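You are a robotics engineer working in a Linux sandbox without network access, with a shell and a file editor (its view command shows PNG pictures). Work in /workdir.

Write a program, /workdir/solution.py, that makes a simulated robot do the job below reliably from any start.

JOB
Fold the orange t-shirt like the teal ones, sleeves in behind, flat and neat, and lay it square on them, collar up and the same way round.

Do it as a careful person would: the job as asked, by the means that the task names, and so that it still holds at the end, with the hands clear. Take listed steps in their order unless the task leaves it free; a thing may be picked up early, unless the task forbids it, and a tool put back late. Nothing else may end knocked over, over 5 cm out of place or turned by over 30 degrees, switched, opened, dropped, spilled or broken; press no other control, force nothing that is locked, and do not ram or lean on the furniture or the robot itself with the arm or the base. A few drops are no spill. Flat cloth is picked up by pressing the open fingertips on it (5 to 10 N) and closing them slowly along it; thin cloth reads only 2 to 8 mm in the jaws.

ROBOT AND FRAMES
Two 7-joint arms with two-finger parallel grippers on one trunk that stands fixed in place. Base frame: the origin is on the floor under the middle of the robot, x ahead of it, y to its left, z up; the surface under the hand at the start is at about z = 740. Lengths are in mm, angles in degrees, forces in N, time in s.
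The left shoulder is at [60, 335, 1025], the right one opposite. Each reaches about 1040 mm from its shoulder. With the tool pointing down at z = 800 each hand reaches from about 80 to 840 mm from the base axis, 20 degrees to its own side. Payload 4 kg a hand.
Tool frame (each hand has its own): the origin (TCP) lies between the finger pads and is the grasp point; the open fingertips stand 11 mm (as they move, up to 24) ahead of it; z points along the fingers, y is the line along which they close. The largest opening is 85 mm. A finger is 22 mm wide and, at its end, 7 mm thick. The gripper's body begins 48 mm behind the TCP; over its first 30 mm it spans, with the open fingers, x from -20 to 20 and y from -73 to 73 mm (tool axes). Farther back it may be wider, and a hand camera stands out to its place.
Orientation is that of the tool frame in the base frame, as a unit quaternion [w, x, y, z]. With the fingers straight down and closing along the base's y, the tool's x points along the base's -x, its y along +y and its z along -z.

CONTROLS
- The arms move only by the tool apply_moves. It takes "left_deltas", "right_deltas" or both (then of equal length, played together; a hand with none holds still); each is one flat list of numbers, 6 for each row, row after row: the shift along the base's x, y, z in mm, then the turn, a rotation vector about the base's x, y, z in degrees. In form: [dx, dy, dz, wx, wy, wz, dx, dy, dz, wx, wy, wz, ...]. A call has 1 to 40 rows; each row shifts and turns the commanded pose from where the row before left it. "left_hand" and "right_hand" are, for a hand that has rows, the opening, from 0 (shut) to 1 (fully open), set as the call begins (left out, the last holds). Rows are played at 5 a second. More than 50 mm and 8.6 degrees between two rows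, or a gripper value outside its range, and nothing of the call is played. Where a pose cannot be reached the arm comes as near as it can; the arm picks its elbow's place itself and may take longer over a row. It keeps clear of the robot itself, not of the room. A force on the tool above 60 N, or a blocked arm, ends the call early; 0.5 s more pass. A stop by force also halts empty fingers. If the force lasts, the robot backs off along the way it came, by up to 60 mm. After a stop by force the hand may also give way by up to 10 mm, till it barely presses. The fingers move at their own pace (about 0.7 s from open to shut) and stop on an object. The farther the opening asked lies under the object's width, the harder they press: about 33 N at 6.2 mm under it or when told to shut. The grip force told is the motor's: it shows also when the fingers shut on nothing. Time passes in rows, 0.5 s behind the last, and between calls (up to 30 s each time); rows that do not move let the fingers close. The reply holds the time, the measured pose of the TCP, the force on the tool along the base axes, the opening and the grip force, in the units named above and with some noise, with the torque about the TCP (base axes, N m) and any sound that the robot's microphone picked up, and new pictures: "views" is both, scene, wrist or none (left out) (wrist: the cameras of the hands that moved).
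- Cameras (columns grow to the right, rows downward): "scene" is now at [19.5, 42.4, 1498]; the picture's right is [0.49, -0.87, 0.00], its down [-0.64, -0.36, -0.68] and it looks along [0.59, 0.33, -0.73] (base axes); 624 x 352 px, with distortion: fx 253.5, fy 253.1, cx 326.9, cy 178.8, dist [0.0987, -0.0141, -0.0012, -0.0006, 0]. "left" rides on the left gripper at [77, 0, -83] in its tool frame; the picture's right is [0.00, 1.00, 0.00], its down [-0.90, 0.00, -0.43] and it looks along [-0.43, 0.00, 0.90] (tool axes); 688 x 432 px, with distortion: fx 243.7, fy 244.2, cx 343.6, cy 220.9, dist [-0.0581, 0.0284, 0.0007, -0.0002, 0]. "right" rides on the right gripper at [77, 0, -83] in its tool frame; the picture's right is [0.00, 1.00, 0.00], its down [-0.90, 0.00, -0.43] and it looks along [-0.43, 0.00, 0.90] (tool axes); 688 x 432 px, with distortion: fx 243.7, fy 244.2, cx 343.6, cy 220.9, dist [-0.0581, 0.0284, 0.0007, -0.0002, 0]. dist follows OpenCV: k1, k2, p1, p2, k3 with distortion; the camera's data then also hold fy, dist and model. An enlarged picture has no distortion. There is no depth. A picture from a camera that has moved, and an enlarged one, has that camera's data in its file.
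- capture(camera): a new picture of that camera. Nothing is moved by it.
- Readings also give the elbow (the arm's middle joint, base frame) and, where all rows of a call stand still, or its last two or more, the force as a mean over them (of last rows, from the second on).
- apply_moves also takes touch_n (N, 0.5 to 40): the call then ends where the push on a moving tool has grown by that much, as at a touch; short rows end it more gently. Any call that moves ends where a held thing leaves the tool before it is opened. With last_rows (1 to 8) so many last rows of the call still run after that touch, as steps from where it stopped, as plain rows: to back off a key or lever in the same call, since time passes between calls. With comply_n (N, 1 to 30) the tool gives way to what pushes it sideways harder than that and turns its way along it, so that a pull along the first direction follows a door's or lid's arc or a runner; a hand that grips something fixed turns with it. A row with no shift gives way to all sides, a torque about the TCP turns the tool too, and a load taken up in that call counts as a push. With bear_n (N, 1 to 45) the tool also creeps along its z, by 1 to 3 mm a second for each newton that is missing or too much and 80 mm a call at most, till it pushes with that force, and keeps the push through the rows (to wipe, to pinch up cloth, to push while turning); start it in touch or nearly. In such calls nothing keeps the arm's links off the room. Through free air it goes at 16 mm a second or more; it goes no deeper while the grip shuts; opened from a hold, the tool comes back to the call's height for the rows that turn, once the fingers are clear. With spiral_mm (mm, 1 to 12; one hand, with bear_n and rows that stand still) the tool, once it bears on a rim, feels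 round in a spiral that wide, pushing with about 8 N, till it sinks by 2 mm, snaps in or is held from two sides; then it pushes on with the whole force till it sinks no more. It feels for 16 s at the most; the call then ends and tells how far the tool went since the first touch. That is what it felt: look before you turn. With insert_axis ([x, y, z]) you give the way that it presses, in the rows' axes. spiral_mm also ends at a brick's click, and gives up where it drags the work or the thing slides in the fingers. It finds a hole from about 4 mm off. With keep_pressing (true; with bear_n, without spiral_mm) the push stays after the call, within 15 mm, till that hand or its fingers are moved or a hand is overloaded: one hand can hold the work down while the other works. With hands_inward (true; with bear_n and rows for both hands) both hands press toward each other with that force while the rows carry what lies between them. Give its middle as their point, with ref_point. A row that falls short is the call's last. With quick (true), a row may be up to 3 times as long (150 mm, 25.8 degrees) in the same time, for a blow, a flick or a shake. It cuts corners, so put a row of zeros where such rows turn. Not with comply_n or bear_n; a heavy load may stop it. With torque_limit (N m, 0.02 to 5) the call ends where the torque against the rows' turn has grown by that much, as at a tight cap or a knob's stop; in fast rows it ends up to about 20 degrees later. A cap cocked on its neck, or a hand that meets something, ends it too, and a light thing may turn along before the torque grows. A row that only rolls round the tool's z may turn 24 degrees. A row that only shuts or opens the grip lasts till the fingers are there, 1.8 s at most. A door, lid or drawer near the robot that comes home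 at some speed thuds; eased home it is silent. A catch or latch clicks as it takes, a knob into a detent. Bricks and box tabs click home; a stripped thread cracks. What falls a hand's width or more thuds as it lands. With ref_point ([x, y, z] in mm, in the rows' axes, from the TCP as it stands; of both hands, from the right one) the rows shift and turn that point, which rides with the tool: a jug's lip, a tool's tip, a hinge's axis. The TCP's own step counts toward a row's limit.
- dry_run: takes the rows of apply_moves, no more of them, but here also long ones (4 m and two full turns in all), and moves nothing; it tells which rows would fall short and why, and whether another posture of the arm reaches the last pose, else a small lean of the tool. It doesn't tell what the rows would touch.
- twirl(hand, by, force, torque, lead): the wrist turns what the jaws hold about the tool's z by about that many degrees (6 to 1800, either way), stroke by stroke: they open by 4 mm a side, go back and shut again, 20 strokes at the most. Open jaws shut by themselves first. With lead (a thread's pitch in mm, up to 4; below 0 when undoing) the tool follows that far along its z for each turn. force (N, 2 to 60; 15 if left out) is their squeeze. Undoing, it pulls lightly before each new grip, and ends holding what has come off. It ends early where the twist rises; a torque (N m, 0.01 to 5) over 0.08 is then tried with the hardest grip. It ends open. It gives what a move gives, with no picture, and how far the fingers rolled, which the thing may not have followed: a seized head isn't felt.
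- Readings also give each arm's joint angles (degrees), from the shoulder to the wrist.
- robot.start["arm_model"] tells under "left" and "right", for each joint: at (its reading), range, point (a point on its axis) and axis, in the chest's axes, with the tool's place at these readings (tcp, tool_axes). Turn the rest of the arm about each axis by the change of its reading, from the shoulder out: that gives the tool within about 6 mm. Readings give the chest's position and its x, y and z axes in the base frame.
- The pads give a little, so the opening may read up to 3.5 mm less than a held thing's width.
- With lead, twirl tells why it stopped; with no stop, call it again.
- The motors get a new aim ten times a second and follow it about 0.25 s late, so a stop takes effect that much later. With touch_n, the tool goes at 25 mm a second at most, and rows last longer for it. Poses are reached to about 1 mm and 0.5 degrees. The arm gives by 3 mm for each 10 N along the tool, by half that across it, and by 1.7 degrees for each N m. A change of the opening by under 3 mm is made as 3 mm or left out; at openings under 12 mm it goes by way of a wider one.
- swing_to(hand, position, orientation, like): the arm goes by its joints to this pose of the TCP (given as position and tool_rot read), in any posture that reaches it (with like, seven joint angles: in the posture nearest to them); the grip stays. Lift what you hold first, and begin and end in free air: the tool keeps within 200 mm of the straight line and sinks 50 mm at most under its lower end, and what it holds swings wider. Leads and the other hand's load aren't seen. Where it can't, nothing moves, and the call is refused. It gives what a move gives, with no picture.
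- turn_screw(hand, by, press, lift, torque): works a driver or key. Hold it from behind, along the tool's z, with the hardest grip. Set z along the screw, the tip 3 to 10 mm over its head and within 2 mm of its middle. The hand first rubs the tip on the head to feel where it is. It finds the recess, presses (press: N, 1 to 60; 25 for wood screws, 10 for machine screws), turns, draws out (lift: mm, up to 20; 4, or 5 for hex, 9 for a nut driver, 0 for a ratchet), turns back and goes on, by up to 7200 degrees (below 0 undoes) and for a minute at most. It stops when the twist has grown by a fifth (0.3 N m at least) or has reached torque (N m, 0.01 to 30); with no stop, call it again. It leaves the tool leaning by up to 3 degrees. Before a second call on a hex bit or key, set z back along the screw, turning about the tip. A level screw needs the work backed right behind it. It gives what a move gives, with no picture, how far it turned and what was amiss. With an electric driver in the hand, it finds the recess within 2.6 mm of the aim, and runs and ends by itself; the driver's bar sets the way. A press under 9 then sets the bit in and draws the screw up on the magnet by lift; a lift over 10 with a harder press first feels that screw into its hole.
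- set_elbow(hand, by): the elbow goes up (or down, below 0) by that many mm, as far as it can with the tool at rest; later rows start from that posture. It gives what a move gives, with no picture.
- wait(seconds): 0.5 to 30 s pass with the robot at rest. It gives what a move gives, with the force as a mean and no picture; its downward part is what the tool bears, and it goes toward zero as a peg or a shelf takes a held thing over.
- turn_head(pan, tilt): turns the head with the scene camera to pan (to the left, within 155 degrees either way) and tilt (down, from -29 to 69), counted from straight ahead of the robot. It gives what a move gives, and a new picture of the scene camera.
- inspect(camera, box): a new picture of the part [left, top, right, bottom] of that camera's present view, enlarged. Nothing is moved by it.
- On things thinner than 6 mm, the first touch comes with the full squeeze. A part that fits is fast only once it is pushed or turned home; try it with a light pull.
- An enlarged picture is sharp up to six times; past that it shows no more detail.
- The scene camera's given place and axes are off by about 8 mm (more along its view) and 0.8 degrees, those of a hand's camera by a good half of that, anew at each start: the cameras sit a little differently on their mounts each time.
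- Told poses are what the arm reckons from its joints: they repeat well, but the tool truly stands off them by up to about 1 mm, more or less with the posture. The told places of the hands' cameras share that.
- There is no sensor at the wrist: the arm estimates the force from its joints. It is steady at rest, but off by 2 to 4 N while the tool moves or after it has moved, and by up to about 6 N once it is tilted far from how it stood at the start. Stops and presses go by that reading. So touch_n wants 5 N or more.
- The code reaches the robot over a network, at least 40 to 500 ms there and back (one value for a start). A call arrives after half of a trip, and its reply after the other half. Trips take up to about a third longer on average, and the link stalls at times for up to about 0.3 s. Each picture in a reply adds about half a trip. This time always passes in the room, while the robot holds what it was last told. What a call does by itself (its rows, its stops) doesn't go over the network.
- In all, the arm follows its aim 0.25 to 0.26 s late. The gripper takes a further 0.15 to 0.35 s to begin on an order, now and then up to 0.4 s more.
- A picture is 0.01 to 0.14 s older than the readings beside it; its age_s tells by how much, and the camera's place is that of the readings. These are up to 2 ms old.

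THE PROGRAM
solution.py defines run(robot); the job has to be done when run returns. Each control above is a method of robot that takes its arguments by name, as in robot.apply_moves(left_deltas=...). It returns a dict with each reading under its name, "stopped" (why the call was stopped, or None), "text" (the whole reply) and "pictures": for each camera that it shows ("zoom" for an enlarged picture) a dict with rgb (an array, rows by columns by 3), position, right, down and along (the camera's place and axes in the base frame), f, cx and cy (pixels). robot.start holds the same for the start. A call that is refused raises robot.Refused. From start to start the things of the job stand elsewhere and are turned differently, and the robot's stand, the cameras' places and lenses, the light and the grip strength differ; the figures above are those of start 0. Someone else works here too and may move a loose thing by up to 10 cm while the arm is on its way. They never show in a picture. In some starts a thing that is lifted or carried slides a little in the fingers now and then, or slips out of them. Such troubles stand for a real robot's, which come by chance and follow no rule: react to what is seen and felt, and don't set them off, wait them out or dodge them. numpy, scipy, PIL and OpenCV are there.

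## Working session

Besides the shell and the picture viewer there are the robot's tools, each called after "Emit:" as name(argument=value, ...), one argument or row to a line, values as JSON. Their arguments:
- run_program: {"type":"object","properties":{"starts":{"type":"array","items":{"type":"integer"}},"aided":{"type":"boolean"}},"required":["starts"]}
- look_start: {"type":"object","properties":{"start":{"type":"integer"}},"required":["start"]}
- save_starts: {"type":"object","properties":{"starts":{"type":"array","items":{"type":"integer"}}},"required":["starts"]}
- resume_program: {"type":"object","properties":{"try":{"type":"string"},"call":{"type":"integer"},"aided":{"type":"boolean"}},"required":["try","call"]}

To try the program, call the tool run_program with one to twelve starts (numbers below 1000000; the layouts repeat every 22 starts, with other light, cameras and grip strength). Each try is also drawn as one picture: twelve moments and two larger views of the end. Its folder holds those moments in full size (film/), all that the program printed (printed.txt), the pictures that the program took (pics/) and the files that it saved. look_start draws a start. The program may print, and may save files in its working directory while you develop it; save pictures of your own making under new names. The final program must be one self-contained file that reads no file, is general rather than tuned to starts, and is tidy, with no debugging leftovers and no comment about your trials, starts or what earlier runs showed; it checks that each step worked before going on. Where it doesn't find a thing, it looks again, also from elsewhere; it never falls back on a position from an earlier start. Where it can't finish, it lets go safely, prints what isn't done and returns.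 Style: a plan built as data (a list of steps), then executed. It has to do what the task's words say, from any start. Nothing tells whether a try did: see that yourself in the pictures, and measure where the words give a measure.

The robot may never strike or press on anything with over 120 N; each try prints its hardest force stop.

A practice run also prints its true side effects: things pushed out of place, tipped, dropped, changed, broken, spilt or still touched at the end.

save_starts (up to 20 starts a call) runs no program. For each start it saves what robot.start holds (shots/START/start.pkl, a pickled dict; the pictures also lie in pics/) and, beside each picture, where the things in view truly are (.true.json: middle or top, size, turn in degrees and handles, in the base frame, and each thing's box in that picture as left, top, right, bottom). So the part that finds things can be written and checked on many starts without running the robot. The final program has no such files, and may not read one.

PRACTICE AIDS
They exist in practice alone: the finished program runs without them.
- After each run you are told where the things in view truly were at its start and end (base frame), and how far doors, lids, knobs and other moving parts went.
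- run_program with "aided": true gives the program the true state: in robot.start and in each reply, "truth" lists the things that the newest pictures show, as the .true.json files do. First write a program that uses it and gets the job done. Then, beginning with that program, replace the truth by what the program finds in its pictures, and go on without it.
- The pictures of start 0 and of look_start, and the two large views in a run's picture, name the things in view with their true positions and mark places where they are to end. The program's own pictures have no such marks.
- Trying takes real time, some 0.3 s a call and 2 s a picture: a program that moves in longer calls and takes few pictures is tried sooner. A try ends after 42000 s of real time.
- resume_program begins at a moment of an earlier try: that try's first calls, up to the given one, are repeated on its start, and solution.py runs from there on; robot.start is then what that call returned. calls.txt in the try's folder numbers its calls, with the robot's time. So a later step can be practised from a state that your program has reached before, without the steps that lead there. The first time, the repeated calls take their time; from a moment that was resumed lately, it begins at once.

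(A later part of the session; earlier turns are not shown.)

```bash
cd /workdir && cat src/c_shirt.py
```

```text
# ---------------------------------------------------------------- the shirts
# The spread shirt's own frame has its origin in the middle of the hem and points to the collar.

HALF_SHIRT = np.array([(156, 0), (157, 264), (200, 254), (244, 336), (133, 394), (53, 438), (20, 428)], float)
SHIRT = np.vstack([HALF_SHIRT, HALF_SHIRT[::-1] * [-1, 1]])
CORNERS = {(part, side): HALF_SHIRT[k] * [side, 1] for part, k in (("hem", 0), ("cuff", 3)) for side in (-1, 1)}
PRINT = Box(np.array([0.0, 298.0]), 90, np.array([90.0, 62.0]))
LONGEST = 520  # the greatest distance between two points of the shirt
CELL = 2.0


def along_outline(corners, step):
    """Evenly spaced points round a closed outline."""
    ring = np.vstack([corners, corners[:1]])
    run = np.r_[0, np.cumsum(length(np.diff(ring, axis=0)))]
    at = np.arange(0, run[-1], step)
    return np.c_[np.interp(at, run, ring[:, 0]), np.interp(at, run, ring[:, 1])]


@dataclass
class Tip:
    """A corner of an outline; `cover` is the share of a small disc round it that is cloth."""
    place: np.ndarray
    inward: float
    cover: float


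class Sighting:
    """A map, as from straight above, of the cloth of one colour in a view."""

    def __init__(self, view, colour, near, z=TABLE_Z + 4, reach=440):
        steps = np.arange(-reach, reach, CELL)
        self.view, self.colour, self.z, self.corner = view, colour, z, np.asarray(near, float) - reach
        self.places = near + np.stack(np.meshgrid(steps, steps), -1)
        colours = view.colours()
        layers = view.sample(np.dstack([colours[colour], colours["blue"], view.clear()]), self.places, z) > 0.5
        self.seen = layers[..., 2]
        plain = morph(layers[..., 0] & self.seen, cv2.MORPH_OPEN, 1)
        check = morph(morph(layers[..., 1] & self.seen, cv2.MORPH_OPEN, 1), cv2.MORPH_CLOSE, 8)
        self.mask = largest(plain | morph(plain | check, cv2.MORPH_CLOSE, 8) & morph(check, cv2.MORPH_DILATE, 14)
                            & hull(largest(morph(plain, cv2.MORPH_CLOSE, 8))))
        self.area = self.mask.sum() * CELL ** 2
        if self.area < 1500:
            raise Setback(f"the {colour} cloth is not in view")
        self.centre = self.places[self.mask].mean(0)
        self.print = self.places[check & self.mask]
        outline = ndimage.gaussian_filter1d(self.corner + CELL * rim(self.mask), 1.0, axis=0, mode="wrap")
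        self.outline = along_outline(outline, 3)
        self.open_edge = self.read(morph(self.seen, cv2.MORPH_ERODE, 3), self.outline) > 0.5

    def read(self, layer, points):
        cells = (np.asarray(points, float) - self.corner) / CELL
        return ndimage.map_coordinates(np.asarray(layer, float), [cells[..., 1], cells[..., 0]], order=1, mode="nearest")

    def edge(self, start, direction, inset=0):
        """The place on a ray that lies `inset` short of where the ray leaves the cloth."""
        steps = np.arange(-40, 480.0)
        within = np.flatnonzero(self.read(self.mask, start + steps[:, None] * unit(direction)) > 0.5)
        if not len(within):
            raise Setback("the cloth's edge is not where it should be")
        return start + (steps[within[-1]] - inset) * unit(direction)

    def tips(self, radius=36):
        kernel = np.float32(disc(radius / CELL))
        offsets = np.indices(kernel.shape)[::-1] - len(kernel) // 2
        cover, *pull = (self.read(cv2.filter2D(np.float32(self.mask), -1, np.float32(k / kernel.sum())), self.outline)
                        for k in (kernel, *(kernel * offsets)))
        sharp = (cover == ndimage.minimum_filter1d(cover, 25, mode="wrap")) & (cover < 0.43) & self.open_edge
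        tips = [Tip(self.outline[k], float(heading([pull[0][k], pull[1][k]])), cover[k]) for k in np.flatnonzero(sharp)]
        return sorted(tips, key=lambda tip: tip.cover)

    def drift(self, views):
        """The shift and the turn of the cloth since, going by newer views that may show only parts of it."""
        layers = []
        for view in views:
            colours = view.colours()
            layers.append(view.sample(np.dstack([colours[self.colour], colours["bare"] & view.clear()]),
                                      self.places[::2, ::2], self.z) > 0.5)
        cloth, bare = np.any(layers, 0).transpose(2, 0, 1)
        evidence, pivot = np.pad(np.float32(cloth & ~bare) - bare, 32), (self.centre - self.corner) / (2 * CELL)
        turns, steps = np.arange(-45, 46, 3.0), 2 * CELL * np.arange(-32, 33)
        shifts = np.stack(np.meshgrid(steps, steps), -1)
        scores = np.array([cv2.matchTemplate(evidence, cv2.warpAffine(
            np.float32(self.mask[::2, ::2]), cv2.getRotationMatrix2D(pivot, -turn, 1), cloth.shape), cv2.TM_CCORR)
            - 2 * length(shifts) - 4 * abs(turn) for turn in turns])
        turn, row, column = np.unravel_index(scores.argmax(), scores.shape)
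        return shifts[row, column], turns[turn]


def distance_beyond(mask):
    return CELL * (ndimage.distance_transform_edt(~mask) - ndimage.distance_transform_edt(mask))


def drawn(outline, cell, cells):
    """A mask of an outline, with the origin in its middle."""
    return cv2.fillPoly(np.zeros((cells, cells), np.uint8), [np.int32(np.round(outline / cell + cells // 2))], 1)


BEYOND_SHIRT = distance_beyond(drawn(SHIRT, CELL, 600) > 0)


@dataclass
class Lie:
    """How the shirt lies: spread in `frame`, with whatever reaches past `crease` folded back."""
    frame: Frame
    crease: Frame
    misfit: float = 0.0

    def mirrored(self, points):
        return self.crease.world(self.crease.local(points) * [1, -1])

    def place(self, points):
        local = self.crease.local(self.frame.world(points))
        return self.crease.world(np.stack([local[..., 0], np.abs(local[..., 1])], -1))

    def beyond_layers(self, points):
        """How far points lie outside each of the two layers."""
        cells = self.frame.local(np.stack([points, self.mirrored(points)])) / CELL + len(BEYOND_SHIRT) // 2
        return ndimage.map_coordinates(BEYOND_SHIRT, [cells[..., 1], cells[..., 0]], order=1, mode="nearest")


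def fit_shirt(sighting):
    """Explain what is seen as the shirt lying open or folded once along one of its straight edges."""
    seen, beyond_seen, shirt = sighting.outline[::4], distance_beyond(sighting.mask), along_outline(SHIRT, 18)
    printed = sighting.print[::len(sighting.print) // 12 + 1]
    middle = np.array([0, 230])

    def lie(x):
        return Lie(Frame(x[:2] - middle[1] * unit(x[2]), wrap(x[2])), Frame(sighting.centre - x[3] * unit(x[4]), x[4]))

    def misfit(x):
        trial = lie(x)
        off_print = PRINT.outside(trial.frame.local(np.stack([printed, trial.mirrored(printed)]))).min(0)
        off = np.r_[np.maximum(trial.beyond_layers(seen).min(0), -trial.crease.local(seen)[:, 1]),
                    -np.maximum(sighting.read(beyond_seen, trial.place(shirt)), 0), np.maximum(off_print, 0)]
        return np.where(off > 0, 1.4, -0.8) * np.sqrt(np.log1p((off / 12) ** 2) / len(seen))

    corners = cv2.approxPolyDP(cv2.convexHull(np.float32(seen)), 10, True)[:, 0]
    edges = sorted(zip(corners, np.roll(corners, -1, 0)), key=lambda edge: -length(edge[1] - edge[0]))[:3]
    creases = [Frame(a, heading(b - a) + 90) for a, b in edges] + [Frame(sighting.centre - [900, 0], 0)]
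    steps = 8.0 * np.arange(-70, 70)
    grid, fits = sighting.centre + np.stack(np.meshgrid(steps, steps), -1), []
    for crease in creases:
        unfolded = np.maximum(*(sighting.read(sighting.mask, g) for g in (grid, Lie(None, crease).mirrored(grid))))
        starts = []
        for angle in range(0, 360, 10):
            shape = np.float32(drawn(Frame(0, angle).world(SHIRT - middle), 8, 73))
            overlap = cv2.filter2D(unfolded, -1, shape, borderType=cv2.BORDER_CONSTANT)
            starts.append(np.r_[grid.reshape(-1, 2)[overlap.argmax()], angle, crease.local(sighting.centre)[1], crease.angle])
        starts.sort(key=lambda x: (misfit(x) ** 2).sum())
        fits += [optimize.least_squares(misfit, x, x_scale=[4, 4, 1, 4, 1], max_nfev=15) for x in starts[:7]]
    best = min(fits, key=lambda fit: fit.cost)
    found = replace(lie(best.x), misfit=2 * best.cost)
    if found.crease.local(best.x[:2])[1] < 0:
        hem, centre = found.mirrored(found.frame.world([(0, 0), middle]))
        found.frame = Frame(hem, float(heading(centre - hem)))
    return found


def free_corners(sighting, lie):
    """The tips of the outline that are corners of the shirt with no other cloth on or under them."""
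    found, tips = {}, sighting.tips()
    for name, corner in CORNERS.items():
        place = lie.place(corner)
        near = [tip for tip in tips if length(tip.place - place) < 40 and tip.cover < 0.385]
        doubled = lie.beyond_layers(place[None]).max() < 5 and lie.crease.local(place)[1] > 35
        if near and not doubled:
            found[name] = near[0]
    return found


def match_outline(sighting, frame, outline):
    """Fit a frame so that an outline in it covers the cloth; also gives how far the cloth departs from that.

    Open sleeves may be tucked in, so cloth that is missing there doesn't count.
    """
    points, beyond = along_outline(outline, 8), distance_beyond(sighting.mask)
    points = points[(np.abs(points[:, 0]) < 115) | (points[:, 1] < 200)]

    def gaps(x):
        return sighting.read(beyond, Frame(x[:2], x[2]).world(points))

    x = optimize.least_squares(gaps, np.r_[frame.origin, frame.angle], x_scale=[4, 4, 1], loss="soft_l1", f_scale=4).x
    frame = Frame(x[:2], float(wrap(x[2])))
    within = [cv2.pointPolygonTest(np.float32(outline), point, True) for point in frame.local(sighting.outline)]
    return frame, max(gaps(x).max(), -min(within))


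def pile_box(sighting):
    """The pile's rectangle, pointing to the collar: the print lies toward the other end."""
    box = Box.around(sighting.outline)
    angle = box.angle + (90 if box.size[0] > box.size[1] else 0)
    if len(sighting.print) < 200 or not sighting.open_edge.all():
        raise Setback("the pile is not in full view")
    if (sighting.print.mean(0) - box.origin) @ unit(angle) > 0:
        angle += 180
    return Box.around(sighting.outline, wrap(angle))
```

```bash
cd /workdir && cat src/d_arms.py
```

```text
# ---------------------------------------------------------------- arms
# A pose is [x, y, z, yaw, lean_x, lean_y]: the place of the shut fingertips, the side on
# which the hand camera sits, and how the fingers lean away from straight down.

SHOULDER = {hand: np.array([60.0, 335.0 * SIDE[hand], 1025.0]) for hand in HANDS}
UPPER_ARM, FOREARM, WRIST_TO_TIP, TCP_TO_TIP = 421.0, 314.0, 334.0, 24.0
FULL_OPENING = 85.0
ROW_SHIFT, ROW_TURN = 44.0, 8.0
LEANS = np.array([p for p in itertools.product(range(-84, 85, 4), repeat=2) if np.hypot(*p) <= 85], float)

# Balls that enclose a hand: place in the tool's axes from the fingertips, and radius.
HAND_BALLS = np.array([(0, 25, -15, 25), (0, -25, -15, 25), (0, 42, -78, 32), (0, -42, -78, 32), (0, 0, -135, 48),
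                       *((75, y, -120, 27) for y in (-68, -23, 23, 68)), (55, 0, -195, 42),
                       *((0, 0, z, 50) for z in (-200, -270, -334))], float)


def pointing(lean):
    tilt = np.radians(length(lean))[..., None]
    return np.concatenate([np.sin(tilt) * unit(heading(lean)), -np.cos(tilt)], -1)


def leaning(lean):
    return Rotation.from_rotvec([lean[1], -lean[0], 0], degrees=True)


def tool_rotation(pose):
    return leaning(pose[4:]) * Rotation.from_euler("xz", [180, pose[3]], degrees=True)


def tool_place(pose):
    return pose[:3] - TCP_TO_TIP * pointing(pose[4:])


def bearing(hand, place):
    return heading(np.asarray(place)[..., :2] - SHOULDER[hand][:2])


def posture(hand, tip, lean):
    """Elbow, wrist, and whether the arm takes this pose at ease with its elbow up."""
    along = pointing(lean)
    wrist = tip - WRIST_TO_TIP * along
    span = length(wrist - SHOULDER[hand])[..., None]
    out = (wrist - SHOULDER[hand]) / span
    across = np.cross([0, 0, 1], out)
    across /= length(across)[..., None] + 1e-9
    foot = np.minimum((UPPER_ARM ** 2 - FOREARM ** 2 + span ** 2) / (2 * span), UPPER_ARM)
    elbow = SHOULDER[hand] + foot * out + np.sqrt(UPPER_ARM ** 2 - foot ** 2) * np.cross(out, across)
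    forearm = (wrist - elbow) / length(wrist - elbow)[..., None]
    easy = (span[..., 0] > 270) & (span[..., 0] < 712) & (wrist[..., 0] > 170)
    easy &= ((forearm * along).sum(-1) > -0.29) & ((np.cross(forearm, along) * across).sum(-1) > 0.3)
    return elbow, wrist, easy


def pose_at(hand, xy, height, yaw, lean=(0, 0)):
    """The pose at a height over the table, leaning as nearly as wished as the arm allows."""
    tip = np.r_[xy, TABLE_Z + height]
    leans = np.vstack([lean, LEANS])
    cost = length(leans - lean) + 1000 * ~posture(hand, tip, leans)[2]
    if cost.min() >= 1000:
        return np.r_[tip, yaw, 70 * unit(bearing(hand, xy)) * (length(tip - SHOULDER[hand]) > 700)]
    return np.r_[tip, yaw, leans[cost.argmin()]]


def least_lean(hand, tips, line=None):
    """The smallest outward lean, roughly along `line` if given, that reaches each place; 120 where none does."""
    tips = np.asarray(tips, float)
    off = 0 if line is None else wrap(bearing(hand, tips) - line, 180)
    out = unit(bearing(hand, tips) - off + np.clip(off, -15, 15))
    tilt = np.full(tips.shape[:-1], 120.0)
    for trial in range(66, -1, -6):
        tilt = np.where(posture(hand, tips, trial * out)[2], trial, tilt)
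    return tilt[..., None] * out


def strain(left, right, closing=None):
    """How awkward it is to have both hands at these places: leaning far, or arms close.

    To pinch there, `closing` is the angle between the fingers' travel and the line of the hands.
    """
    cost, limbs = 0, []
    for hand, tips in zip(HANDS, (left, right)):
        lean = least_lean(hand, tips, None if closing is None else heading(left - right) + closing + 90)
        low = tips[..., 2] < TABLE_Z + 100
        cost = cost + (length(lean) / np.where(low, 20, 45)) ** 2 + 30 * (length(lean) > 90)
        elbow, wrist, _ = posture(hand, tips, lean)
        limbs.append(np.concatenate([np.linspace(elbow, wrist, 4), np.linspace(wrist, tips, 4)[1:]]))
    gap = length(limbs[0][:, None] - limbs[1][None]).min((0, 1))
    cost = cost + (np.maximum(np.minimum(210, 0.9 * length(left - right)) - gap, 0) / 25) ** 2
    return cost + (np.maximum(90 - (left - right)[..., 1], 0) / 55) ** 2


def clearance(lefts, rights):
    """The gap between the hands, for each of some left poses with each of some right ones."""
    a, b = (np.array([pose[:3] + tool_rotation(pose).apply(HAND_BALLS[:, :3]) for pose in poses], np.float32)
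            for poses in (lefts, rights))
    gaps = length(a[:, None, :, None] - b[None, :, None]) - HAND_BALLS[:, 3:] - HAND_BALLS[:, 3]
    return gaps.min((2, 3))


@dataclass
class Pinch:
    """Where to pinch and along which line; `later` lists (place, turn) pairs to be reached with that grip."""
    place: np.ndarray
    closing: float
    slack: float = 15
    later: list = field(default_factory=list)
    camera_side: float = None
    lean: tuple = (0, 0)
    heel: float = 0

    def options(self, hand, most=100):
        """The easiest poses with both fingertips on the table, and their costs."""
        swerve, flip, tilt = (a.ravel() for a in np.meshgrid(
            np.arange(-4, 5) * self.slack / 1.5, np.arange(-3, 4, 2) * 90, np.arange(-56, 57, 4)))
        yaw = wrap(self.closing) + flip + swerve
        leans = tilt[:, None] * unit(yaw) + self.heel * unit(self.closing)
        tips = np.c_[np.tile(self.place, (len(yaw), 1)), TABLE_Z + 11 * np.sin(np.radians(np.abs(tilt)))]
        easy = posture(hand, tips, leans)[2] & (tilt > -40)
        cost = (swerve / self.slack) ** 2 + (length(leans - self.lean) / 22) ** 2 + 1000 * ~easy
        for place, turn in [(self.place, 0), *self.later]:
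            roll = np.abs(yaw + turn - bearing(hand, place))
            cost += (roll / 200) ** 2 + (np.maximum(roll - 128, 0) / 12) ** 2
        if self.camera_side is not None:
            cost += 1 - np.cos(np.radians(yaw - self.camera_side))
        best = np.argsort(cost)[:most]
        return np.c_[tips, yaw, leans][best], cost[best]


def pinch_poses(pinches):
    """The easiest poses for one pinch or for two at once, and their cost."""
    if len(pinches) == 1:
        (hand, pinch), = pinches.items()
        poses, costs = pinch.options(hand)
        return {hand: poses[0]}, costs[0]
    (lefts, left_costs), (rights, right_costs) = (pinches[hand].options(hand) for hand in HANDS)
    gap = clearance(lefts, rights)
    cost = left_costs[:, None] + right_costs + (np.maximum(35 - gap, 0) / 15) ** 2 + 1000 * (gap < 12)
    left, right = np.unravel_index(cost.argmin(), cost.shape)
    return {"left": lefts[left], "right": rights[right]}, cost.min()


def raised(pose, by):
    return pose + [0, 0, by, 0, 0, 0]


def shifted(hand, pose, by=(0, 0), up=0):
    return pose_at(hand, pose[:2] + by, pose[2] - TABLE_Z + up, pose[3], pose[4:])


def pair_angle(left, right):
    """The direction from the right hand to the left, counted so that the arms never cross."""
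    return 90 + wrap(heading(left - right) - 90)


def parted(poses, apart=290):
    """The two poses, moved so far from each other that either hand can roll freely."""
    line = poses["left"][:2] - poses["right"][:2]
    step = max(apart - length(line), 0) / 2 * unit(heading(line))
    return {hand: shifted(hand, pose, SIDE[hand] * step) for hand, pose in poses.items()}


def leaned_apart(poses):
    """The poses, with the wrists leaning away from each other if the hands would be too close."""
    if len(poses) < 2 or clearance([poses["left"]], [poses["right"]]).min() > 15:
        return poses
    away = unit(heading(poses["left"] - poses["right"]))
    lefts, rights = (np.array([shifted(hand, np.r_[poses[hand][:4], share * poses[hand][4:] - SIDE[hand] * more * away])
                               for share in (1, 0.5, 0) for more in range(0, 37, 6)]) for hand in HANDS)
    cost = length(lefts - poses["left"])[:, None] ** 2 + length(rights - poses["right"]) ** 2
    left, right = np.unravel_index((cost + 100 * np.maximum(20 - clearance(lefts, rights), 0)).argmin(), cost.shape)
    return {"left": lefts[left], "right": rights[right]}


def in_step(*stations):
    """Ways for the hands from stations, each of which gives a pose for every hand."""
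    stations = [leaned_apart(station) for station in stations]
    return {hand: [station[hand] for station in stations] for hand in stations[0]}


def stations_of(ways):
    return [dict(zip(ways, poses)) for poses in zip(*ways.values())]


class Arms:
    """Moves the hands through poses and checks that they got there."""

    def __init__(self, robot):
        self.robot, self.reading = robot, robot.start

    def pose(self, hand):
        w, x, y, z = self.reading[hand + "_tool_rot"]
        turn = Rotation.from_quat([x, y, z, w])
        along = turn.apply([0, 0, 1])
        tip = np.array(self.reading[hand + "_position"]) + TCP_TO_TIP * along
        lean = np.degrees(np.arccos(np.clip(-along[2], -1, 1))) * unit(heading(along))
        yaw = heading((leaning(lean).inv() * turn).apply([1, 0, 0]))
        forearm = heading(tip - WRIST_TO_TIP * along - self.reading[hand + "_elbow"])
        about = forearm - SIDE[hand] * self.reading[hand + "_joint angles"][6]
        return np.r_[tip, about + wrap(yaw - about), lean]

    def width(self, hand):
        return self.reading[hand + "_gripper_width"]

    def poses(self):
        return {hand: self.pose(hand) for hand in HANDS}

    def rows(self, ways, pace):
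        ways = {hand: np.array([self.pose(hand), *way]) for hand, way in ways.items()}
        legs = np.array([np.diff(way, axis=0) for way in ways.values()])
        counts = np.maximum(length(legs[..., :3]) / ROW_SHIFT, length(legs[..., 3:]) / ROW_TURN).max(0)
        rows, gaps = [], []
        for leg, count in enumerate(counts):
            if count < 0.03 and leg + 1 < len(counts):
                continue
            for n in itertools.count(max(int(np.ceil(count / pace)), 1)):
                chains = {hand: np.linspace(way[leg], way[leg + 1], n + 1) for hand, way in ways.items()}
                part = np.array([[np.r_[tool_place(b) - tool_place(a),
                                        (tool_rotation(b) * tool_rotation(a).inv()).as_rotvec(degrees=True)]
                                  for a, b in zip(chain, chain[1:])] for chain in chains.values()])
                if length(part[..., 3:]).max() <= 1.05 * ROW_TURN * max(pace, 1):
                    break
            rows.append(part.round(4))
            gaps.extend(clearance(*(chains.get(hand, [self.pose(hand)] * (n + 1)) for hand in HANDS)).diagonal())
        if min(gaps) < min(gaps[0], 0) - 3:
            log("MEET", np.array(gaps), ways)
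            raise Setback("the hands would meet")
        return np.concatenate(rows, axis=1)

    def move(self, ways, pace=1.0, opening=None, **options):
        """Lead each hand of `ways` through its poses, all in step."""
        rows = self.rows(ways, pace)
        if opening is not None:
            options.update({hand + "_hand": opening / FULL_OPENING for hand in ways})
        if pace > 1:
            options["quick"] = True
        for first in range(0, rows.shape[1], 40):
            deltas = {hand + "_deltas": part[first:first + 40].ravel().tolist() for hand, part in zip(ways, rows)}
            self.reading = self.robot.apply_moves(**deltas, **options)
            if self.reading["stopped"]:
                if "touch_n" in options:
                    return
                raise Setback(f"a move was stopped: {self.reading['stopped']}")
        for hand, way in ways.items():
            if "bear_n" not in options and length(self.pose(hand)[:3] - way[-1][:3]) > 35:
                raise Setback(f"the {hand} hand fell short")

    def grip(self, hands, opening, **options):
        """Set the opening with the hands at rest."""
        for hand in hands:
            options.update({hand + "_deltas": [0.0] * 6, hand + "_hand": opening / FULL_OPENING})
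        self.reading = self.robot.apply_moves(**options)

    def travel(self, poses, **options):
        """Bring the open, empty hands to these poses, well apart on the way."""
        first, last = parted(self.poses()), parted(poses)
        rolled = {hand: np.r_[pose[:3], last[hand][3] - bearing(hand, last[hand]) + bearing(hand, pose), pose[4:]]
                  for hand, pose in first.items()}
        midway = parted({hand: (rolled[hand] + last[hand]) / 2 + [0, 10 * SIDE[hand], 0, 0, 0, 0] for hand in HANDS})
        self.move(in_step(first, rolled, midway, last, poses, poses), pace=2.5, opening=FULL_OPENING, **options)
        for hand in HANDS:
            if abs(self.reading[hand + "_joint angles"][2]) > 55:
                self.square_up(hand)

    def square_up(self, hand):
        """Bring an arm that has wound itself up back to its plain posture."""
        pose = self.pose(hand)
        x, y, z, w = tool_rotation(pose).as_quat()
        toward = float(bearing(hand, posture(hand, pose[:3], pose[4:])[1]))
        like = [-SIDE[hand] * toward, 30, 0, 80, 0, 70, SIDE[hand] * (toward - float(pose[3]))]
        with contextlib.suppress(self.robot.Refused):
            self.reading = self.robot.swing_to(hand=hand, position=tool_place(pose).tolist(),
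                                               orientation=[w, x, y, z], like=like)

    def stretch(self, angle, most):
        """Move the hands apart along a line until the cloth between them pulls."""
        rows = {hand + "_deltas": np.tile(np.r_[5 * SIDE[hand] * unit(angle), 0, 0, 0, 0], int(most / 10)).tolist()
                for hand in HANDS}
        self.reading = self.robot.apply_moves(**rows, touch_n=5, views="scene")
        self.check_hold(HANDS)

    def check_hold(self, hands):
        for hand in hands:
            if self.width(hand) < 0.8:
                raise Setback(f"no cloth in the {hand} hand")

    def pinch(self, poses, opening, thickness, force=7):
        """From above: press the open fingertips on the cloth and close them along it."""
        self.move({hand: [raised(pose, thickness + 12), raised(pose, thickness)] for hand, pose in poses.items()},
                  opening=opening)
        self.move({hand: [raised(pose, thickness - 2)] * 2 for hand, pose in poses.items()}, bear_n=force)
        self.grip(poses, 0, bear_n=force, views="wrist")
        self.check_hold(poses)

    def release(self, hands, opening=26, sweep=(0, 0)):
        """Open, brush along the cloth by `sweep`, and draw the fingers back and up."""
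        self.grip(hands, opening)
        ways = {}
        for hand in hands:
            pose = shifted(hand, self.pose(hand), sweep)
            back = -30 * pointing(pose[4:])
            ways[hand] = [pose, *(shifted(hand, pose, back[:2], back[2] + up) for up in (5, 48))]
        self.move(in_step(*stations_of(ways)), views="wrist")
```

```bash
cd /workdir && cat src/e_plan.py src/f_job.py
```

```text
# ---------------------------------------------------------------- where to work

def lifted(xy, height):
    xy = np.asarray(xy, float)
    return np.concatenate([xy, np.broadcast_to(TABLE_Z + np.asarray(height, float), xy.shape[:-1])[..., None]], -1)


def share_out(a, b, height=0, closing=None):
    """The cost of giving way `a` to the left hand and `b` to the right, and the other way round."""
    a, b = lifted(a, height), lifted(b, height)
    return np.stack([strain(a, b, closing).max(-1), strain(b, a, closing).max(-1)])


def hands_for(a, b):
    """Which hands best follow the ways `a` and `b` on the table."""
    return HANDS if share_out(np.atleast_2d(a), np.atleast_2d(b)).argmin() == 0 else HANDS[::-1]


class Sites:
    """The frames in which an outline fits on the table clear of the pile, and a cost for tight ones."""

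    def __init__(self, table, pile, outline, most=900):
        self.table, self.pile, outline = table, pile, np.asarray(outline, float)
        points = np.concatenate([np.linspace(a, b, 5) for a, b in zip(outline, np.roll(outline, 1, 0))])
        points = np.vstack([points, (points + outline.mean(0)) / 2])
        x, y, angle = (a.ravel() for a in np.meshgrid(
            np.arange(380, 720, 25), np.arange(-600, 601, 30), np.arange(-180, 180, 15)))
        self.angle, self.axes = angle, unit(np.stack([angle - 90, angle], -1))
        self.origin = np.c_[x, y] - outline.mean(0) @ self.axes
        cost = self.tightness(points)
        keep = np.argsort(cost + np.hypot(x - 450, y) / 400)[:most]
        self.angle, self.axes, self.origin, self.cost = angle[keep], self.axes[keep], self.origin[keep], cost[keep]

    def world(self, points):
        return self.origin[:, None] + np.asarray(points, float) @ self.axes

    def tightness(self, points, wanted=45):
        places = self.world(points)
        room = np.minimum(-self.table.outside(places).max(1), self.pile.outside(places).min(1) - 15)
        return (np.maximum(wanted - room, 0) / 20) ** 2

    def pinching(self, a, b, closing=90):
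        """The cost of pinching at `a` with the left hand and `b` with the right, and the other way round."""
        return share_out(self.world([a]), self.world([b]), 0, closing)

    def frame(self, index):
        return Frame(self.origin[index], float(self.angle[index]))


def laying_site(sites, ends, drop, later, way=None):
    """Where to lay out cloth held at `ends` on a site's first axis, and the line of the hands there.

    With `way` 0 the left hand has the end on the site's left, with 1 the other. `later` is a cost for each site.
    """
    run = drop + 50
    ways = [sites.world([(x, run), (x, run / 2), (x, 0)]) for x in ends]
    angles = 90 + wrap(sites.angle + np.array([[90], [-90]]) - 90)
    costs = share_out(*ways, [drop, drop / 2, 0]) + (np.maximum(np.abs(angles - 90) - 70, 0) / 12) ** 2
    costs += sites.cost + sites.tightness([(-80, run), (0, run), (80, run)], 20) + later
    if way is not None:
        costs[1 - way] = np.inf
    way, index = np.unravel_index(costs.argmin(), costs.shape)
    log("site", sites.frame(index), way, costs.min())
    return sites.frame(index), float(angles[way, index])


# ---------------------------------------------------------------- looking

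class Job:
    """The robot and what it knows of the table, the pile and the shirt."""

    def __init__(self, robot):
        self.robot, self.arms = robot, Arms(robot)
        self.mounts = {camera: np.zeros(6) for camera in ("scene",) + HANDS}
        self.table = self.pile = self.pile_top = self.shirt = self.frame = None
        self.where = {}

    def views(self, reading):
        return [View(camera, picture, self.mounts[camera]) for camera, picture in reading["pictures"].items()]

    def go(self, poses, also=(), **options):
        """Bring hands to poses; a hand with none waits aside, clear of these and of the places `also`."""
        poses = dict(poses)
        for hand in set(HANDS) - set(poses):
            out = max(SIDE[hand] * place[1] for place in (poses[OTHER[hand]], *also)) + 350
            end = (SIDE[hand] * self.table.corners()[:, 1]).max()
            place = np.array([380, SIDE[hand] * max(350, min(out, end))])
            poses[hand] = pose_at(hand, place, 300, bearing(hand, place))
        self.arms.travel(poses, **options)

    def view_over(self, place, distance, yaw=None):
        """A picture from the nearer hand, held over a place."""
        hand = "left" if place[1] > 0 else "right"
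        toward = bearing(hand, place)
        yaw = toward if yaw is None else toward + wrap(yaw - toward, 180)
        tips = lifted(place - (70 - 0.07 * distance) * unit(yaw), 0) - distance * pointing(LEANS)
        best = (length(LEANS) + 1000 * ~posture(hand, tips, LEANS)[2]).argmin()
        self.go({hand: np.r_[tips[best], yaw, LEANS[best]]})
        return self.views(self.robot.capture(camera=hand))[0]

    def enlarged(self, view, outline, z):
        pixels = view.project(outline, z)
        box = np.r_[np.maximum(pixels.min(0) - 14, 0), np.minimum(pixels.max(0) + 14, view.rgb.shape[1::-1])]
        reply = self.robot.inspect(camera=view.camera, box=box.astype(int).tolist())
        return View(view.camera, reply["pictures"]["zoom"], self.mounts[view.camera])

    def look(self, colour, distance, z, yaw=None):
        """Map a cloth from above, moving the camera until all of it is in view."""
        for _ in range(3):
            view = self.view_over(self.where[colour], distance, yaw)
            sighting = Sighting(view, colour, self.where[colour], z)
            self.where[colour] = Box.around(sighting.outline).origin
            if sighting.open_edge.all():
                return Sighting(self.enlarged(view, sighting.outline, z), colour, self.where[colour], z)
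            distance += 40
        raise Setback(f"the {colour} cloth is not in full view")

    def look_at_shirt(self, near=None, distance=530, yaw=None):
        if near is not None:
            self.where["orange"] = near
        self.shirt = self.look("orange", distance, TABLE_Z + 4, yaw)
        return self.shirt

    def look_at_pile(self):
        self.teal = self.look("teal", 330, (TABLE_Z + 2 * self.pile_top) / 3)
        self.pile = pile_box(self.teal)

    def take(self, pinches, opening, thickness=3, hover=70, also=(), force=7):
        """Pinch the shirt; gives the hands' poses."""
        poses, cost = pinch_poses(pinches)
        log("pinch cost", cost)
        if cost >= 1000:
            raise Setback("the cloth cannot be reached there")
        self.go({hand: shifted(hand, pose, up=hover) for hand, pose in poses.items()}, also, views="wrist")
        log("drift", *self.shirt.drift(self.views(self.arms.reading)))
        self.arms.pinch(poses, opening, thickness, force)
        return poses


def survey(job):
    """Find the table, the pile and the shirt, and learn how the cameras sit."""
    arms = job.arms
    views = job.views(job.robot.start) + job.views(job.robot.turn_head(pan=0, tilt=56))
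    for x, y, height, share, tilt, cameras in ((430, 330, 386, 0.5, 0, "wrist"), (476, 380, 437, 0, 15, "both")):
        arms.move({hand: [pose_at(hand, [x, y * SIDE[hand]], height, part * arms.pose(hand)[3], [tilt, 0])
                          for part in (1, share, share)] for hand in HANDS}, pace=2.5, views=cameras)
        views += job.views(arms.reading)
    overall = [view for view in views if view.camera == "scene"][-1]
    table = table_outline(overall)
    if table is None:
        raise Setback("the table is not in view")
    job.table, job.mounts = calibrate(views, table)
    for colour in ("orange", "teal"):
        found = []
        for view in views[-3:]:
            places = view.locate(np.argwhere(morph(view.colours()[colour], cv2.MORPH_OPEN, 2))[:, ::-1], TABLE_Z + 30)
            found.append(places[job.table.outside(places) < 0])
        job.where[colour] = np.median(np.concatenate(found), 0)
    job.pile_top = TABLE_Z + 42
    job.look_at_pile()
    job.look_at_shirt(distance=380)
```

```bash
cd /workdir && cat src/g_steps.py src/x_dev.py src/y_exp.py
```

```text
# ---------------------------------------------------------------- spreading

def held_pair(middle, angle, span, height, yaws, lean=(0, 0)):
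    """Both hands holding a line of cloth; `yaws` are counted from that line."""
    return {hand: pose_at(hand, middle + SIDE[hand] * span / 2 * unit(angle), height, yaws[hand] + angle, lean)
            for hand in HANDS}


def lay_out(job, pinches, site, angle, drop, span=None, opening=34, hover=70, tilt=0, sweep=0):
    """Lift the shirt at two places, draw it taut unless the span is known, and lay it out toward the site's origin."""
    arms = job.arms
    left, right = (pinches[hand].place for hand in HANDS)
    middle, apart, first, run = (left + right) / 2, length(left - right), pair_angle(left, right), drop + 50
    for hand in HANDS:
        pinches[hand].later = [(site.world((0, y)) + SIDE[hand] * 160 * unit(angle), angle - first) for y in (0, run)]
    poses = job.take(pinches, opening, hover=hover)
    yaws = {hand: poses[hand][3] - first for hand in HANDS}
    aloft, turned = (middle + site.world((0, run))) / 2, np.clip((first + angle) / 2, 50, 130)
    aloft[0] = min(aloft[0], 520)
    slack = span or np.clip(apart - 25, min(apart + 20, 230), 400)
    arms.move(in_step({hand: shifted(hand, poses[hand], -SIDE[hand] * unit(first), 80) for hand in HANDS},
                      held_pair(aloft, turned, slack, drop + 15, yaws)))
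    arms.check_hold(HANDS)
    if span is None:
        arms.stretch(turned, LONGEST - slack)
        span = length(arms.pose("left")[:3] - arms.pose("right")[:3]) - 4
    arms.move(in_step(held_pair(aloft, turned, span, drop + 15, yaws),
                      held_pair(site.world((0, run)), angle, span, drop + 15, yaws)), views="scene")
    arms.check_hold(HANDS)
    arms.move(in_step(*(held_pair(site.world((0, y)), angle, span, height, yaws, lean * unit(site.angle))
                        for y, height, lean in ((run / 2 + 15, drop / 2, 0), (50, 30, tilt), (0, 7, tilt)))), views="both")
    arms.release(HANDS, sweep=-sweep * unit(site.angle))


def handed(pinches):
    """Two pinches, each given to the hand that does it with less strain."""
    a, b = (pinch.place[None] for pinch in pinches)
    choices = [dict(zip(hands, pinches)) for hands in (HANDS, HANDS[::-1])]
    return choices[np.argmin(share_out(a, b) + [pinch_poses(choice)[1] for choice in choices])]


def keeping_face(pinches, body):
    """The way of laying out that leaves the same face up, with the shirt's body lying toward that place."""
    left, right = (pinches[hand].place for hand in HANDS)
    return int((body - left) @ unit(heading(left - right) + 90) > 0)


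def open_out(job, tips, body=None, flip=False):
    """Lay the shirt out by two of its tips."""
    pinches = handed([Pinch(tip.place + 17 * unit(tip.inward), tip.inward + 90, 35,
                            camera_side=heading(tip.place - job.shirt.centre)) for tip in tips])
    sites = Sites(job.table, job.pile, [(-230, -20), (230, -20), (180, 330), (-180, 330)])
    later = sites.pinching((-140, 280), (140, 280), 0).min(0) + sites.pinching((-220, 0), (220, 0)).min(0) / 4
    site, angle = laying_site(sites, (-210, 210), 360, later, None if body is None else keeping_face(pinches, body) ^ flip)
    lay_out(job, pinches, site, angle, 360, opening=30, hover=140)
    job.look_at_shirt(site.world((0, 150)), yaw=site.angle)


def lay_by_hem(job, tips):
    """Lay the shirt out by the two corners of its hem."""
    ends = np.array([tip.place for tip in tips])
    up = heading(ends[1] - ends[0]) + 90
    hem = Frame(ends.mean(0), up if (job.shirt.centre - ends[0]) @ unit(up) > 0 else up + 180)
    half = length(ends[1] - ends[0]) / 2 - 17
    pinches = handed([Pinch(job.shirt.edge(hem.world((x, 40)), hem.angle + 180, 13), hem.angle + 90, 20)
                      for x in (-half, half)])
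    sites = Sites(job.table, job.pile, SHIRT)
    later = np.min([sites.pinching((x, 10), (x, 400)) for x in (-85, 85)], (0, 1))
    site, angle = laying_site(sites, (-140, 140), 440, later, keeping_face(pinches, job.shirt.centre))
    lay_out(job, pinches, site, angle, 440, opening=32)
    job.look_at_shirt(site.world((0, 205)), 570, site.angle)


# ---------------------------------------------------------------- folding

def fold_line(y):
    """How far from the middle a side is folded; it narrows to the hem, which keeps the flaps there from opening."""
    return np.interp(y, [0, 420], P["w"])


def folded_outline(sides):
    outline = along_outline(SHIRT, 6)
    for side in sides:
        outline[:, 0] = side * np.minimum(side * outline[:, 0], fold_line(outline[:, 1]))
    return outline


def fold_line_ends(job, side):
    """The places to pinch on a side's fold line, at the hem and at the shoulder."""
    ends = job.frame.world([(side * fold_line(y), y) for y in (0, 420)])
    return [job.shirt.edge(ends.mean(0), heading(end - ends.mean(0)), 12) for end in ends]


def fold_first_side(job):
    """Lift the shirt on one fold line, so that this side falls in behind, and lay it down on that side."""
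    ends = {side: fold_line_ends(job, side) for side in (-1, 1)}
    side = min(ends, key=lambda side: share_out(*np.array(ends[side])[:, None], 0, 90).min())
    hem, shoulder = ends[side]
    pinches = handed([Pinch(place, job.frame.angle + 90, 9) for place in (hem, shoulder)])
    half, w, flip = length(shoulder - hem) / 2, fold_line(210), P["family"] == 2

    def on_site(points):
        points = np.asarray(points, float)
        return np.stack([(-1 if flip else 1) * side * (points[..., 1] - 12 - half), w - side * points[..., 0]], -1)

    sites = Sites(job.table, job.pile, on_site(np.minimum(SHIRT, [w, 999]) * [side, 1]))
    later = sites.pinching(on_site((-side * w, 12)), on_site((-side * w, 410))).min(0)
    way = hands_for(*job.pile.world([(-w, 0), (w, 0)])) != HANDS
    later += sites.pinching(on_site((-w, 420 if flip else 210)), on_site((w, 420 if flip else 210)))[int(way)]
    later += (np.maximum(np.abs(wrap(sites.angle + (90 if flip else -90) * side - job.frame.angle)) - 95, 0) / 20) ** 2
    if flip:
        later += sites.pinching(on_site((-side * 150, 12)), on_site((-side * 230, 330)), None).min(0)
    site, angle = laying_site(sites, (-half, half), 330, later, keeping_face(pinches, job.shirt.centre) ^ flip)
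    lay_out(job, pinches, site, angle, 330, 2 * half + P["taut"], P["open1"], tilt=P["tilt1"], sweep=P["sweep1"])
    job.frame, job.folded = Frame(site.world(on_site((0, 0))), site.angle + (90 if flip else -90) * side), [-side if flip else side]
    job.look_at_shirt(site.world((0, 150)), 430, site.angle)


def fold_second_side(job):
    """Lift the other fold line until its sleeve hangs free, then lay it back down over the sleeve."""
    arms, frame, side = job.arms, job.frame, -job.folded[0]
    inward = unit(frame.angle + 90 * side)
    pinches = handed([Pinch(place, frame.angle + 90, 9, later=[(place + 160 * inward, 0)])
                      for place in fold_line_ends(job, side)])
    poses = job.take(pinches, P["open1"])
    apart = P["taut"] / 2 * unit(heading(poses["left"] - poses["right"]))
    widths = {hand: length(job.shirt.edge(place, frame.angle + 90 * side) - place) for hand, pose in poses.items()
              for place in [frame.world(np.clip(frame.local(pose[:2]), [-200, 35], [200, 385]))]}
    log("widths", widths)

    def way(*points):
        return in_step(*({hand: pose_at(hand, pose[:2] + SIDE[hand] * apart + x * widths[hand] * inward, z * widths[hand],
                                        pose[3], pose[4:] + lean * P["tilt1"] * inward) for hand, pose in poses.items()}
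                         for x, z, lean in points))

    arms.move(way((0.08, 0.28, 0), (0.42, 0.7, 0), (0.92, 0.93, 0), (0.92, 0.93, 0)), pace=0.8, views="wrist")
    arms.check_hold(HANDS)
    arms.move(way((0.72, 0.78, 0), (0.32, 0.38, 0.6), (0.08, 0.14, 1), (0, 0.045, 1)), pace=0.7, views="wrist")
    arms.release(HANDS, sweep=-P["sweep1"] * inward)
    job.folded = [-1, 1]
    job.look_at_shirt(frame.world((0, 215)), 330, frame.angle + 90)


# ---- DEV layer
import time, json, traceback, pickle
np.set_printoptions(precision=1, suppress=True, linewidth=250)
T0 = time.time()
def log(*a):
    with open("log.txt", "a") as f: print(*a, file=f)
class Spy:
    def __init__(s, robot):
        s.r = robot; s.start = robot.start; s.Refused = robot.Refused; s.n = 0; s.orange = None; s.teal = None; s.last = robot.start; s.note(robot.start)
    def note(s, r):
        for t in r.get("truth") or []:
            if "orange" in t["name"]: s.orange = t
        teal = [t for t in r.get("truth") or [] if "teal" in t["name"]]
        if teal: s.teal = teal
        if "left_position" in r: s.last = r
    def __getattr__(s, name):
        def call(**kw):
            s.n += 1
            try: r = getattr(s.r, name)(**kw)
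            except s.Refused as e:
                log("REFUSED", name, e); raise
            s.note(r); text = ""
            if "left_position" in r and name not in ("capture", "inspect"):
                a = Arms(s); a.reading = r
                text = " ".join(f"{h[0]}:{np.round(a.pose(h) - [0, 0, 740, 0, 0, 0]).astype(int).tolist()} F{np.round(r[h + '_contact_force']).astype(int).tolist()} w{r[h + '_gripper_width']} j3={r[h + '_joint angles'][2]:.0f}".replace(", ", ",") for h in HANDS if h + "_deltas" in kw or kw.get("hand") == h)
            rows = len(kw.get("left_deltas") or kw.get("right_deltas") or []) // 6
            log(f"#{s.n} [{time.time() - T0:.0f}s t={r.get('t')}] {name.replace('apply_moves', 'mv')}{rows or ''}", *[k for k in ("bear_n", "touch_n") if k in kw], text, r.get("stopped") or "",
                *[f"{k[:20]}: {str(v)[:80]}" for k, v in r.items() if (len(k) > 22 or "sound" in k) and "allow" not in k])
            return r
        return call
LOOKS = []
_look = Job.look
def look(self, colour, *a, **k):
    s = _look(self, colour, *a, **k)
    z = s.view.picture
    rec = dict(step=STEP[0], colour=colour, n=self.robot.n, cam=s.view.camera, zoom=dict(z), pose=self.arms.pose(s.view.camera), mounts=self.mounts, near=s.centre, truth=self.robot.orange, teal=self.robot.teal,
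               frame=self.frame and (self.frame.origin, self.frame.angle), pile=self.pile and (self.pile.origin, self.pile.angle, self.pile.size), table=(self.table.origin, self.table.angle, self.table.size))
    LOOKS.append(1); pickle.dump(rec, open(f"look{len(LOOKS):02d}.pkl", "wb"))
    log("LOOK", len(LOOKS), colour, s.centre, s.area, len(s.print), self.robot.orange if colour == "orange" else self.robot.teal)
    return s
Job.look = look
STEP = [""]
ZOOM = True
def step(name, f, *a):
    STEP[0] = name; log("==", name); return f(*a)
def restore(job):
    A = np.array
    job.mounts = {k: A(v) for k, v in STATE["mounts"].items()}
    job.table, job.pile = (Box(A(STATE[k][0]), STATE[k][1], A(STATE[k][2])) for k in ("table", "pile"))
    job.frame = STATE["frame"] and Frame(A(STATE["frame"][0]), STATE["frame"][1])
    job.where = dict(orange=A(STATE["near"]), teal=job.pile.origin); job.pile_top = TABLE_Z + 42
    job.arms.reading = job.robot.wait(seconds=0.5)
def fold_over(job, line, pinches, opening, thickness, tilt, sweep, short):
    """Pinch places beyond a line and carry them over it; the line's frame points to where they go."""
    arms = job.arms
    starts = line.local([pinch.place for pinch in pinches])
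    ends = starts * [1, -1] - [0, short]
    hands = hands_for(*(line.world([start, end]) for start, end in zip(starts, ends)))
    for pinch, end in zip(pinches, ends):
        pinch.later = [(line.world(end), 0)]
    poses = job.take(dict(zip(hands, pinches)), opening, thickness)
    ways = {}
    for hand, start, end in zip(hands, starts, ends):
        ways[hand] = []
        for turn in np.radians([25, 60, 90, 120, 155, 180]):
            share = (1 - np.cos(turn)) / 2
            height = 0.72 * end[1] * np.sin(turn) + (2 * thickness + 2) * share + 3
            lean = poses[hand][4:] - share * tilt * unit(line.angle)
            ways[hand].append(pose_at(hand, line.world(start + share * (end - start)), height, poses[hand][3], lean))
    arms.move(in_step(*stations_of(ways)[:3]), pace=0.9, views="both")
    arms.move(in_step(*stations_of(ways)[3:]), pace=0.9, views="both")
    arms.check_hold(hands)
    arms.release(hands, sweep=sweep * unit(line.angle))



def valley_second(job):
    side, frame = -job.folded[0], job.frame
    ends = frame.world([(side * fold_line(y), y) for y in (0, 420)])
    line = Frame(ends[0], heading(ends[1] - ends[0]) + 90 * side)
    hem = job.shirt.edge(frame.world((120 * side, 60)), frame.angle + 180, 14)
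    outline = job.shirt.outline
    cuff = outline[line.local(outline)[:, 1].argmin()]
    inward = heading(outline[length(outline - cuff) < 30].mean(0) - cuff)
    places = job.shirt.edge(hem, line.angle + 180, P["vinset"]), cuff + 13 * unit(inward)
    fold_over(job, line, [Pinch(places[0], line.angle + P["valong"]), Pinch(places[1], inward + 90, 25)], 30, 3, 40, 20, 4)
    job.folded = [-1, 1]
    job.look_at_shirt(frame.world((0, 215)), 330, frame.angle + 90)

def valley_half(job):
    frame = job.frame
    middle = frame.local(job.shirt.outline)[:, 1].max() - 232
    line = Frame(frame.world((0, middle)), frame.angle + 180)
    pinches = [Pinch(job.shirt.edge(line.world((x, 0)), line.angle + 180, 7), line.angle) for x in (-72, 72)]
    fold_over(job, line, pinches, 34, 6, 30, 20, 8)
    job.frame = line
    job.look_at_shirt(line.world((0, 110)), 300)

def carry(job, box, places, closing, opening, up, down, heel=0, thickness=12, pace=0.7, wide=40, force=7):
    arms, pile, top = job.arms, job.pile, job.pile_top - TABLE_Z
    grips = box.local(places)
    grips = dict(zip(hands_for(*pile.world(grips)), grips))
    turn = wrap(pile.angle - box.angle)
    log("carry", box, grips, turn)
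    poses = job.take({h: Pinch(box.world(g), box.angle + closing * np.sign(g[0]), 8, [(pile.world(g), turn)], heel=heel) for h, g in grips.items()}, opening, thickness, force=force)
    def station(share, sx, dy, z, ly, lin):
        f = Frame(box.origin + share * (pile.origin - box.origin), box.angle + share * turn)
        return {h: pose_at(h, f.world(g * [sx, 1] + [0, dy]), z, poses[h][3] + share * turn,
                           poses[h][4:] @ box.axes().T @ f.axes() + ly * unit(f.angle) + lin * unit(f.angle + 90 * np.sign(g[0]))) for h, g in grips.items()}
    arms.move(in_step(*(station(0, *s) for s in up)), pace=pace, views="both")
    arms.check_hold(HANDS)
    a, b = np.array(up[-1], float), np.array(down[0], float) + [0, 0, top, 0, 0]
    arms.move(in_step(*(station(k, *(a + k * (b - a))) for k in (0.25, 0.5, 0.75, 1, 1))), pace=0.8, views="both")
    log("pile drift", *job.teal.drift([v for v in job.views(arms.reading) if v.camera != "scene"]))
    arms.move(in_step(*(station(1, *(np.array(s, float) + [0, 0, top, 0, 0])) for s in down[1:])), pace=pace * 0.8, views="wrist")
    arms.release(HANDS, wide)
    job.where["orange"] = pile.origin; job.shirt = job.look("orange", 300, job.pile_top + 10)

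def T7(job):
    frame = job.frame
    box = Frame(frame.world((0, frame.local(job.shirt.outline)[:, 1].max() - 112)), frame.angle)
    places = [job.shirt.edge(box.world((0, -113)), box.angle + t, P["inset"]) for t in (90, -90)]
    box = Frame(box.world((box.local(places)[:, 0].mean(), 0)), box.angle)
    k = P["sx"]
    carry(job, box, places, 0, P["opening"], [(k, 0, 60, 0, 0), (k, 0, 280, 0, 0)],
          [(k, 250, 240, 0, 0), (k, 222, 212, 0, 0), (k, 120, 135, 8, 0), (k, 48, 55, 20, 0), (1, 22, 14, 25, 0)], thickness=6, force=P["force"], wide=30)

def T2(job):
    valley_half(job); STEP[0] = "carry"
    box = Box.around(job.shirt.outline, job.frame.angle)
    places = [job.shirt.edge(box.world((0, P["y"])), box.angle + t, P["inset"]) for t in (90, -90)]
    k = P["sx"]
    carry(job, box, places, 90, P["opening"], [(0.9, 0, 40, 0, 4), (k, 0, 80, 0, 10), (k, 0, 180, 0, 10)],
          [(k, 0, 138, 0, 10), (k, 0, 65, 0, 10), (0.9, 0, 35, 0, 8), (0.92, 0, 12, 0, 4)], heel=6, wide=50, force=P["force"])

def T3(job):
    valley_half(job); STEP[0] = "carry"
    box = Box.around(job.shirt.outline, job.frame.angle)
    places = [job.shirt.edge(box.world((0, P["y"])), box.angle + t, P["inset"]) for t in (90, -90)]
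    s = -np.sign(P["y"]) * (112 + abs(P["y"])) / 167
    carry(job, box, places, 90, P["opening"], [(1, 10 * s, 50, 0, 0), (1, 60 * s, 130 * abs(s), 0, 0), (1, 130 * s, 70 + 170 * abs(s), 0, 0)],
          [(1, 175 * s, 190 * abs(s), 0, 0), (1, 150 * s, 163 * abs(s), 0, 0), (1, 75 * s, 105 * abs(s), 0, 0), (1, 20 * s, 45, 0, 0), (1, 0, 12, 0, 0)], heel=6, wide=50, force=P["force"])

def W(last, w, family=1, inset=16, opening=44, force=7, sx=1.0, taut=4, open1=32, tilt1=35, sweep1=10, y=0, vinset=5, valong=0): return dict(locals())
VARIANTS = {
    -4.9: W(T7, (76, 80)),                                                        # 2
    10.5: W(T7, (80, 88), inset=34, opening=60, force=10),                        # 4
    0.4: W(T7, (80, 88), inset=34, opening=44, tilt1=0, sweep1=0),                # 5
    -20.5: W(T7, (80, 88), inset=44, opening=60, force=10, sweep1=0),             # 6
    14.7: W(T7, (80, 88), inset=24, opening=74, force=10, open1=38),              # 13
    11.7: W(T7, (84, 76), inset=24, opening=60, force=10, sweep1=0, taut=8),      # 15
    -7.0: W(T7, (76, 84), inset=28, opening=60, force=6, sx=0.9, open1=38, sweep1=0),  # 17
    5.6: W(T2, (80, 92), 2, inset=14, opening=54, sx=0.7, y=5),                   # 19
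    6.8: W(T2, (80, 92), 2, inset=20, opening=70, sx=0.85, y=15, force=10, valong=90, vinset=8),  # 21
    4.8: W(T3, (80, 92), 2, inset=18, opening=64, y=50, force=10, vinset=9),      # 10
    -5.3: W(T3, (80, 92), 2, inset=16, opening=60, y=-70, force=10, valong=90),   # 12
    -1.2: W(T7, (72, 84), inset=38, opening=74, force=10, sweep1=0, open1=38),    # 8
}
P = {}
def check(job):
    job.frame, off = match_outline(job.shirt, job.frame, folded_outline(job.folded))
    log("CHECK", job.folded, round(off), len(job.shirt.print), job.frame.local(job.shirt.print.mean(0)) if len(job.shirt.print) else None); return off
def spread(job):
    job.folded = []
    for k in range(5):
        shirt = job.shirt
        lie = fit_shirt(shirt) if shirt.area > 55000 else None
        free = free_corners(shirt, lie) if lie and lie.misfit < 1.2 else {}
        log("FIT", lie, list(free))
        if job.robot.last["t"] > 150: raise Setback("late")
        try:
            if lie:
                job.frame = lie.frame
                if check(job) < 26:
                    if len(shirt.print) > 400: return
                    tips = [min(shirt.tips(), key=lambda t: length(t.place - job.frame.world(CORNERS["cuff", s]))) for s in (-1, 1)]
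                    step("open", open_out, job, tips, shirt.centre, True); continue
            pairs = [(("hem", -1), ("hem", 1)), (("cuff", -1), ("cuff", 1)), (("cuff", -1), ("hem", -1)), (("cuff", 1), ("hem", 1))]
            pair = next((p for p in pairs if p[0] in free and p[1] in free), None)
            if pair == pairs[0]: step("hem", lay_by_hem, job, [free[n] for n in pair]); continue
            tips = [free[n] for n in pair] if pair else max(itertools.combinations(shirt.tips(), 2), key=lambda p: length(p[0].place - p[1].place))
            step("open", open_out, job, tips, shirt.print.mean(0) if not lie and len(shirt.print) > 50 else None, True)
        except Setback as e:
            log("SETBACK", e); job.arms.release(HANDS); job.look_at_shirt()
def run(robot):
    robot = Spy(robot); job = Job(robot)
    P.update(VARIANTS[min(VARIANTS, key=lambda k: abs(k - robot.start["head pan, tilt"][0]))]); log(P)
    try:
        step("survey", survey, job); log(job.table, job.pile)
        spread(job)
        step("first", fold_first_side, job); check(job)
        step("second", fold_second_side if P["family"] == 1 else valley_second, job); check(job)
        step("carry" if P["family"] == 1 else "half", P["last"], job)
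    except Exception as e:
        log(traceback.format_exc()); print(repr(e)[:150])
    print("t", robot.last["t"], "real", int(time.time() - T0), STEP)
```

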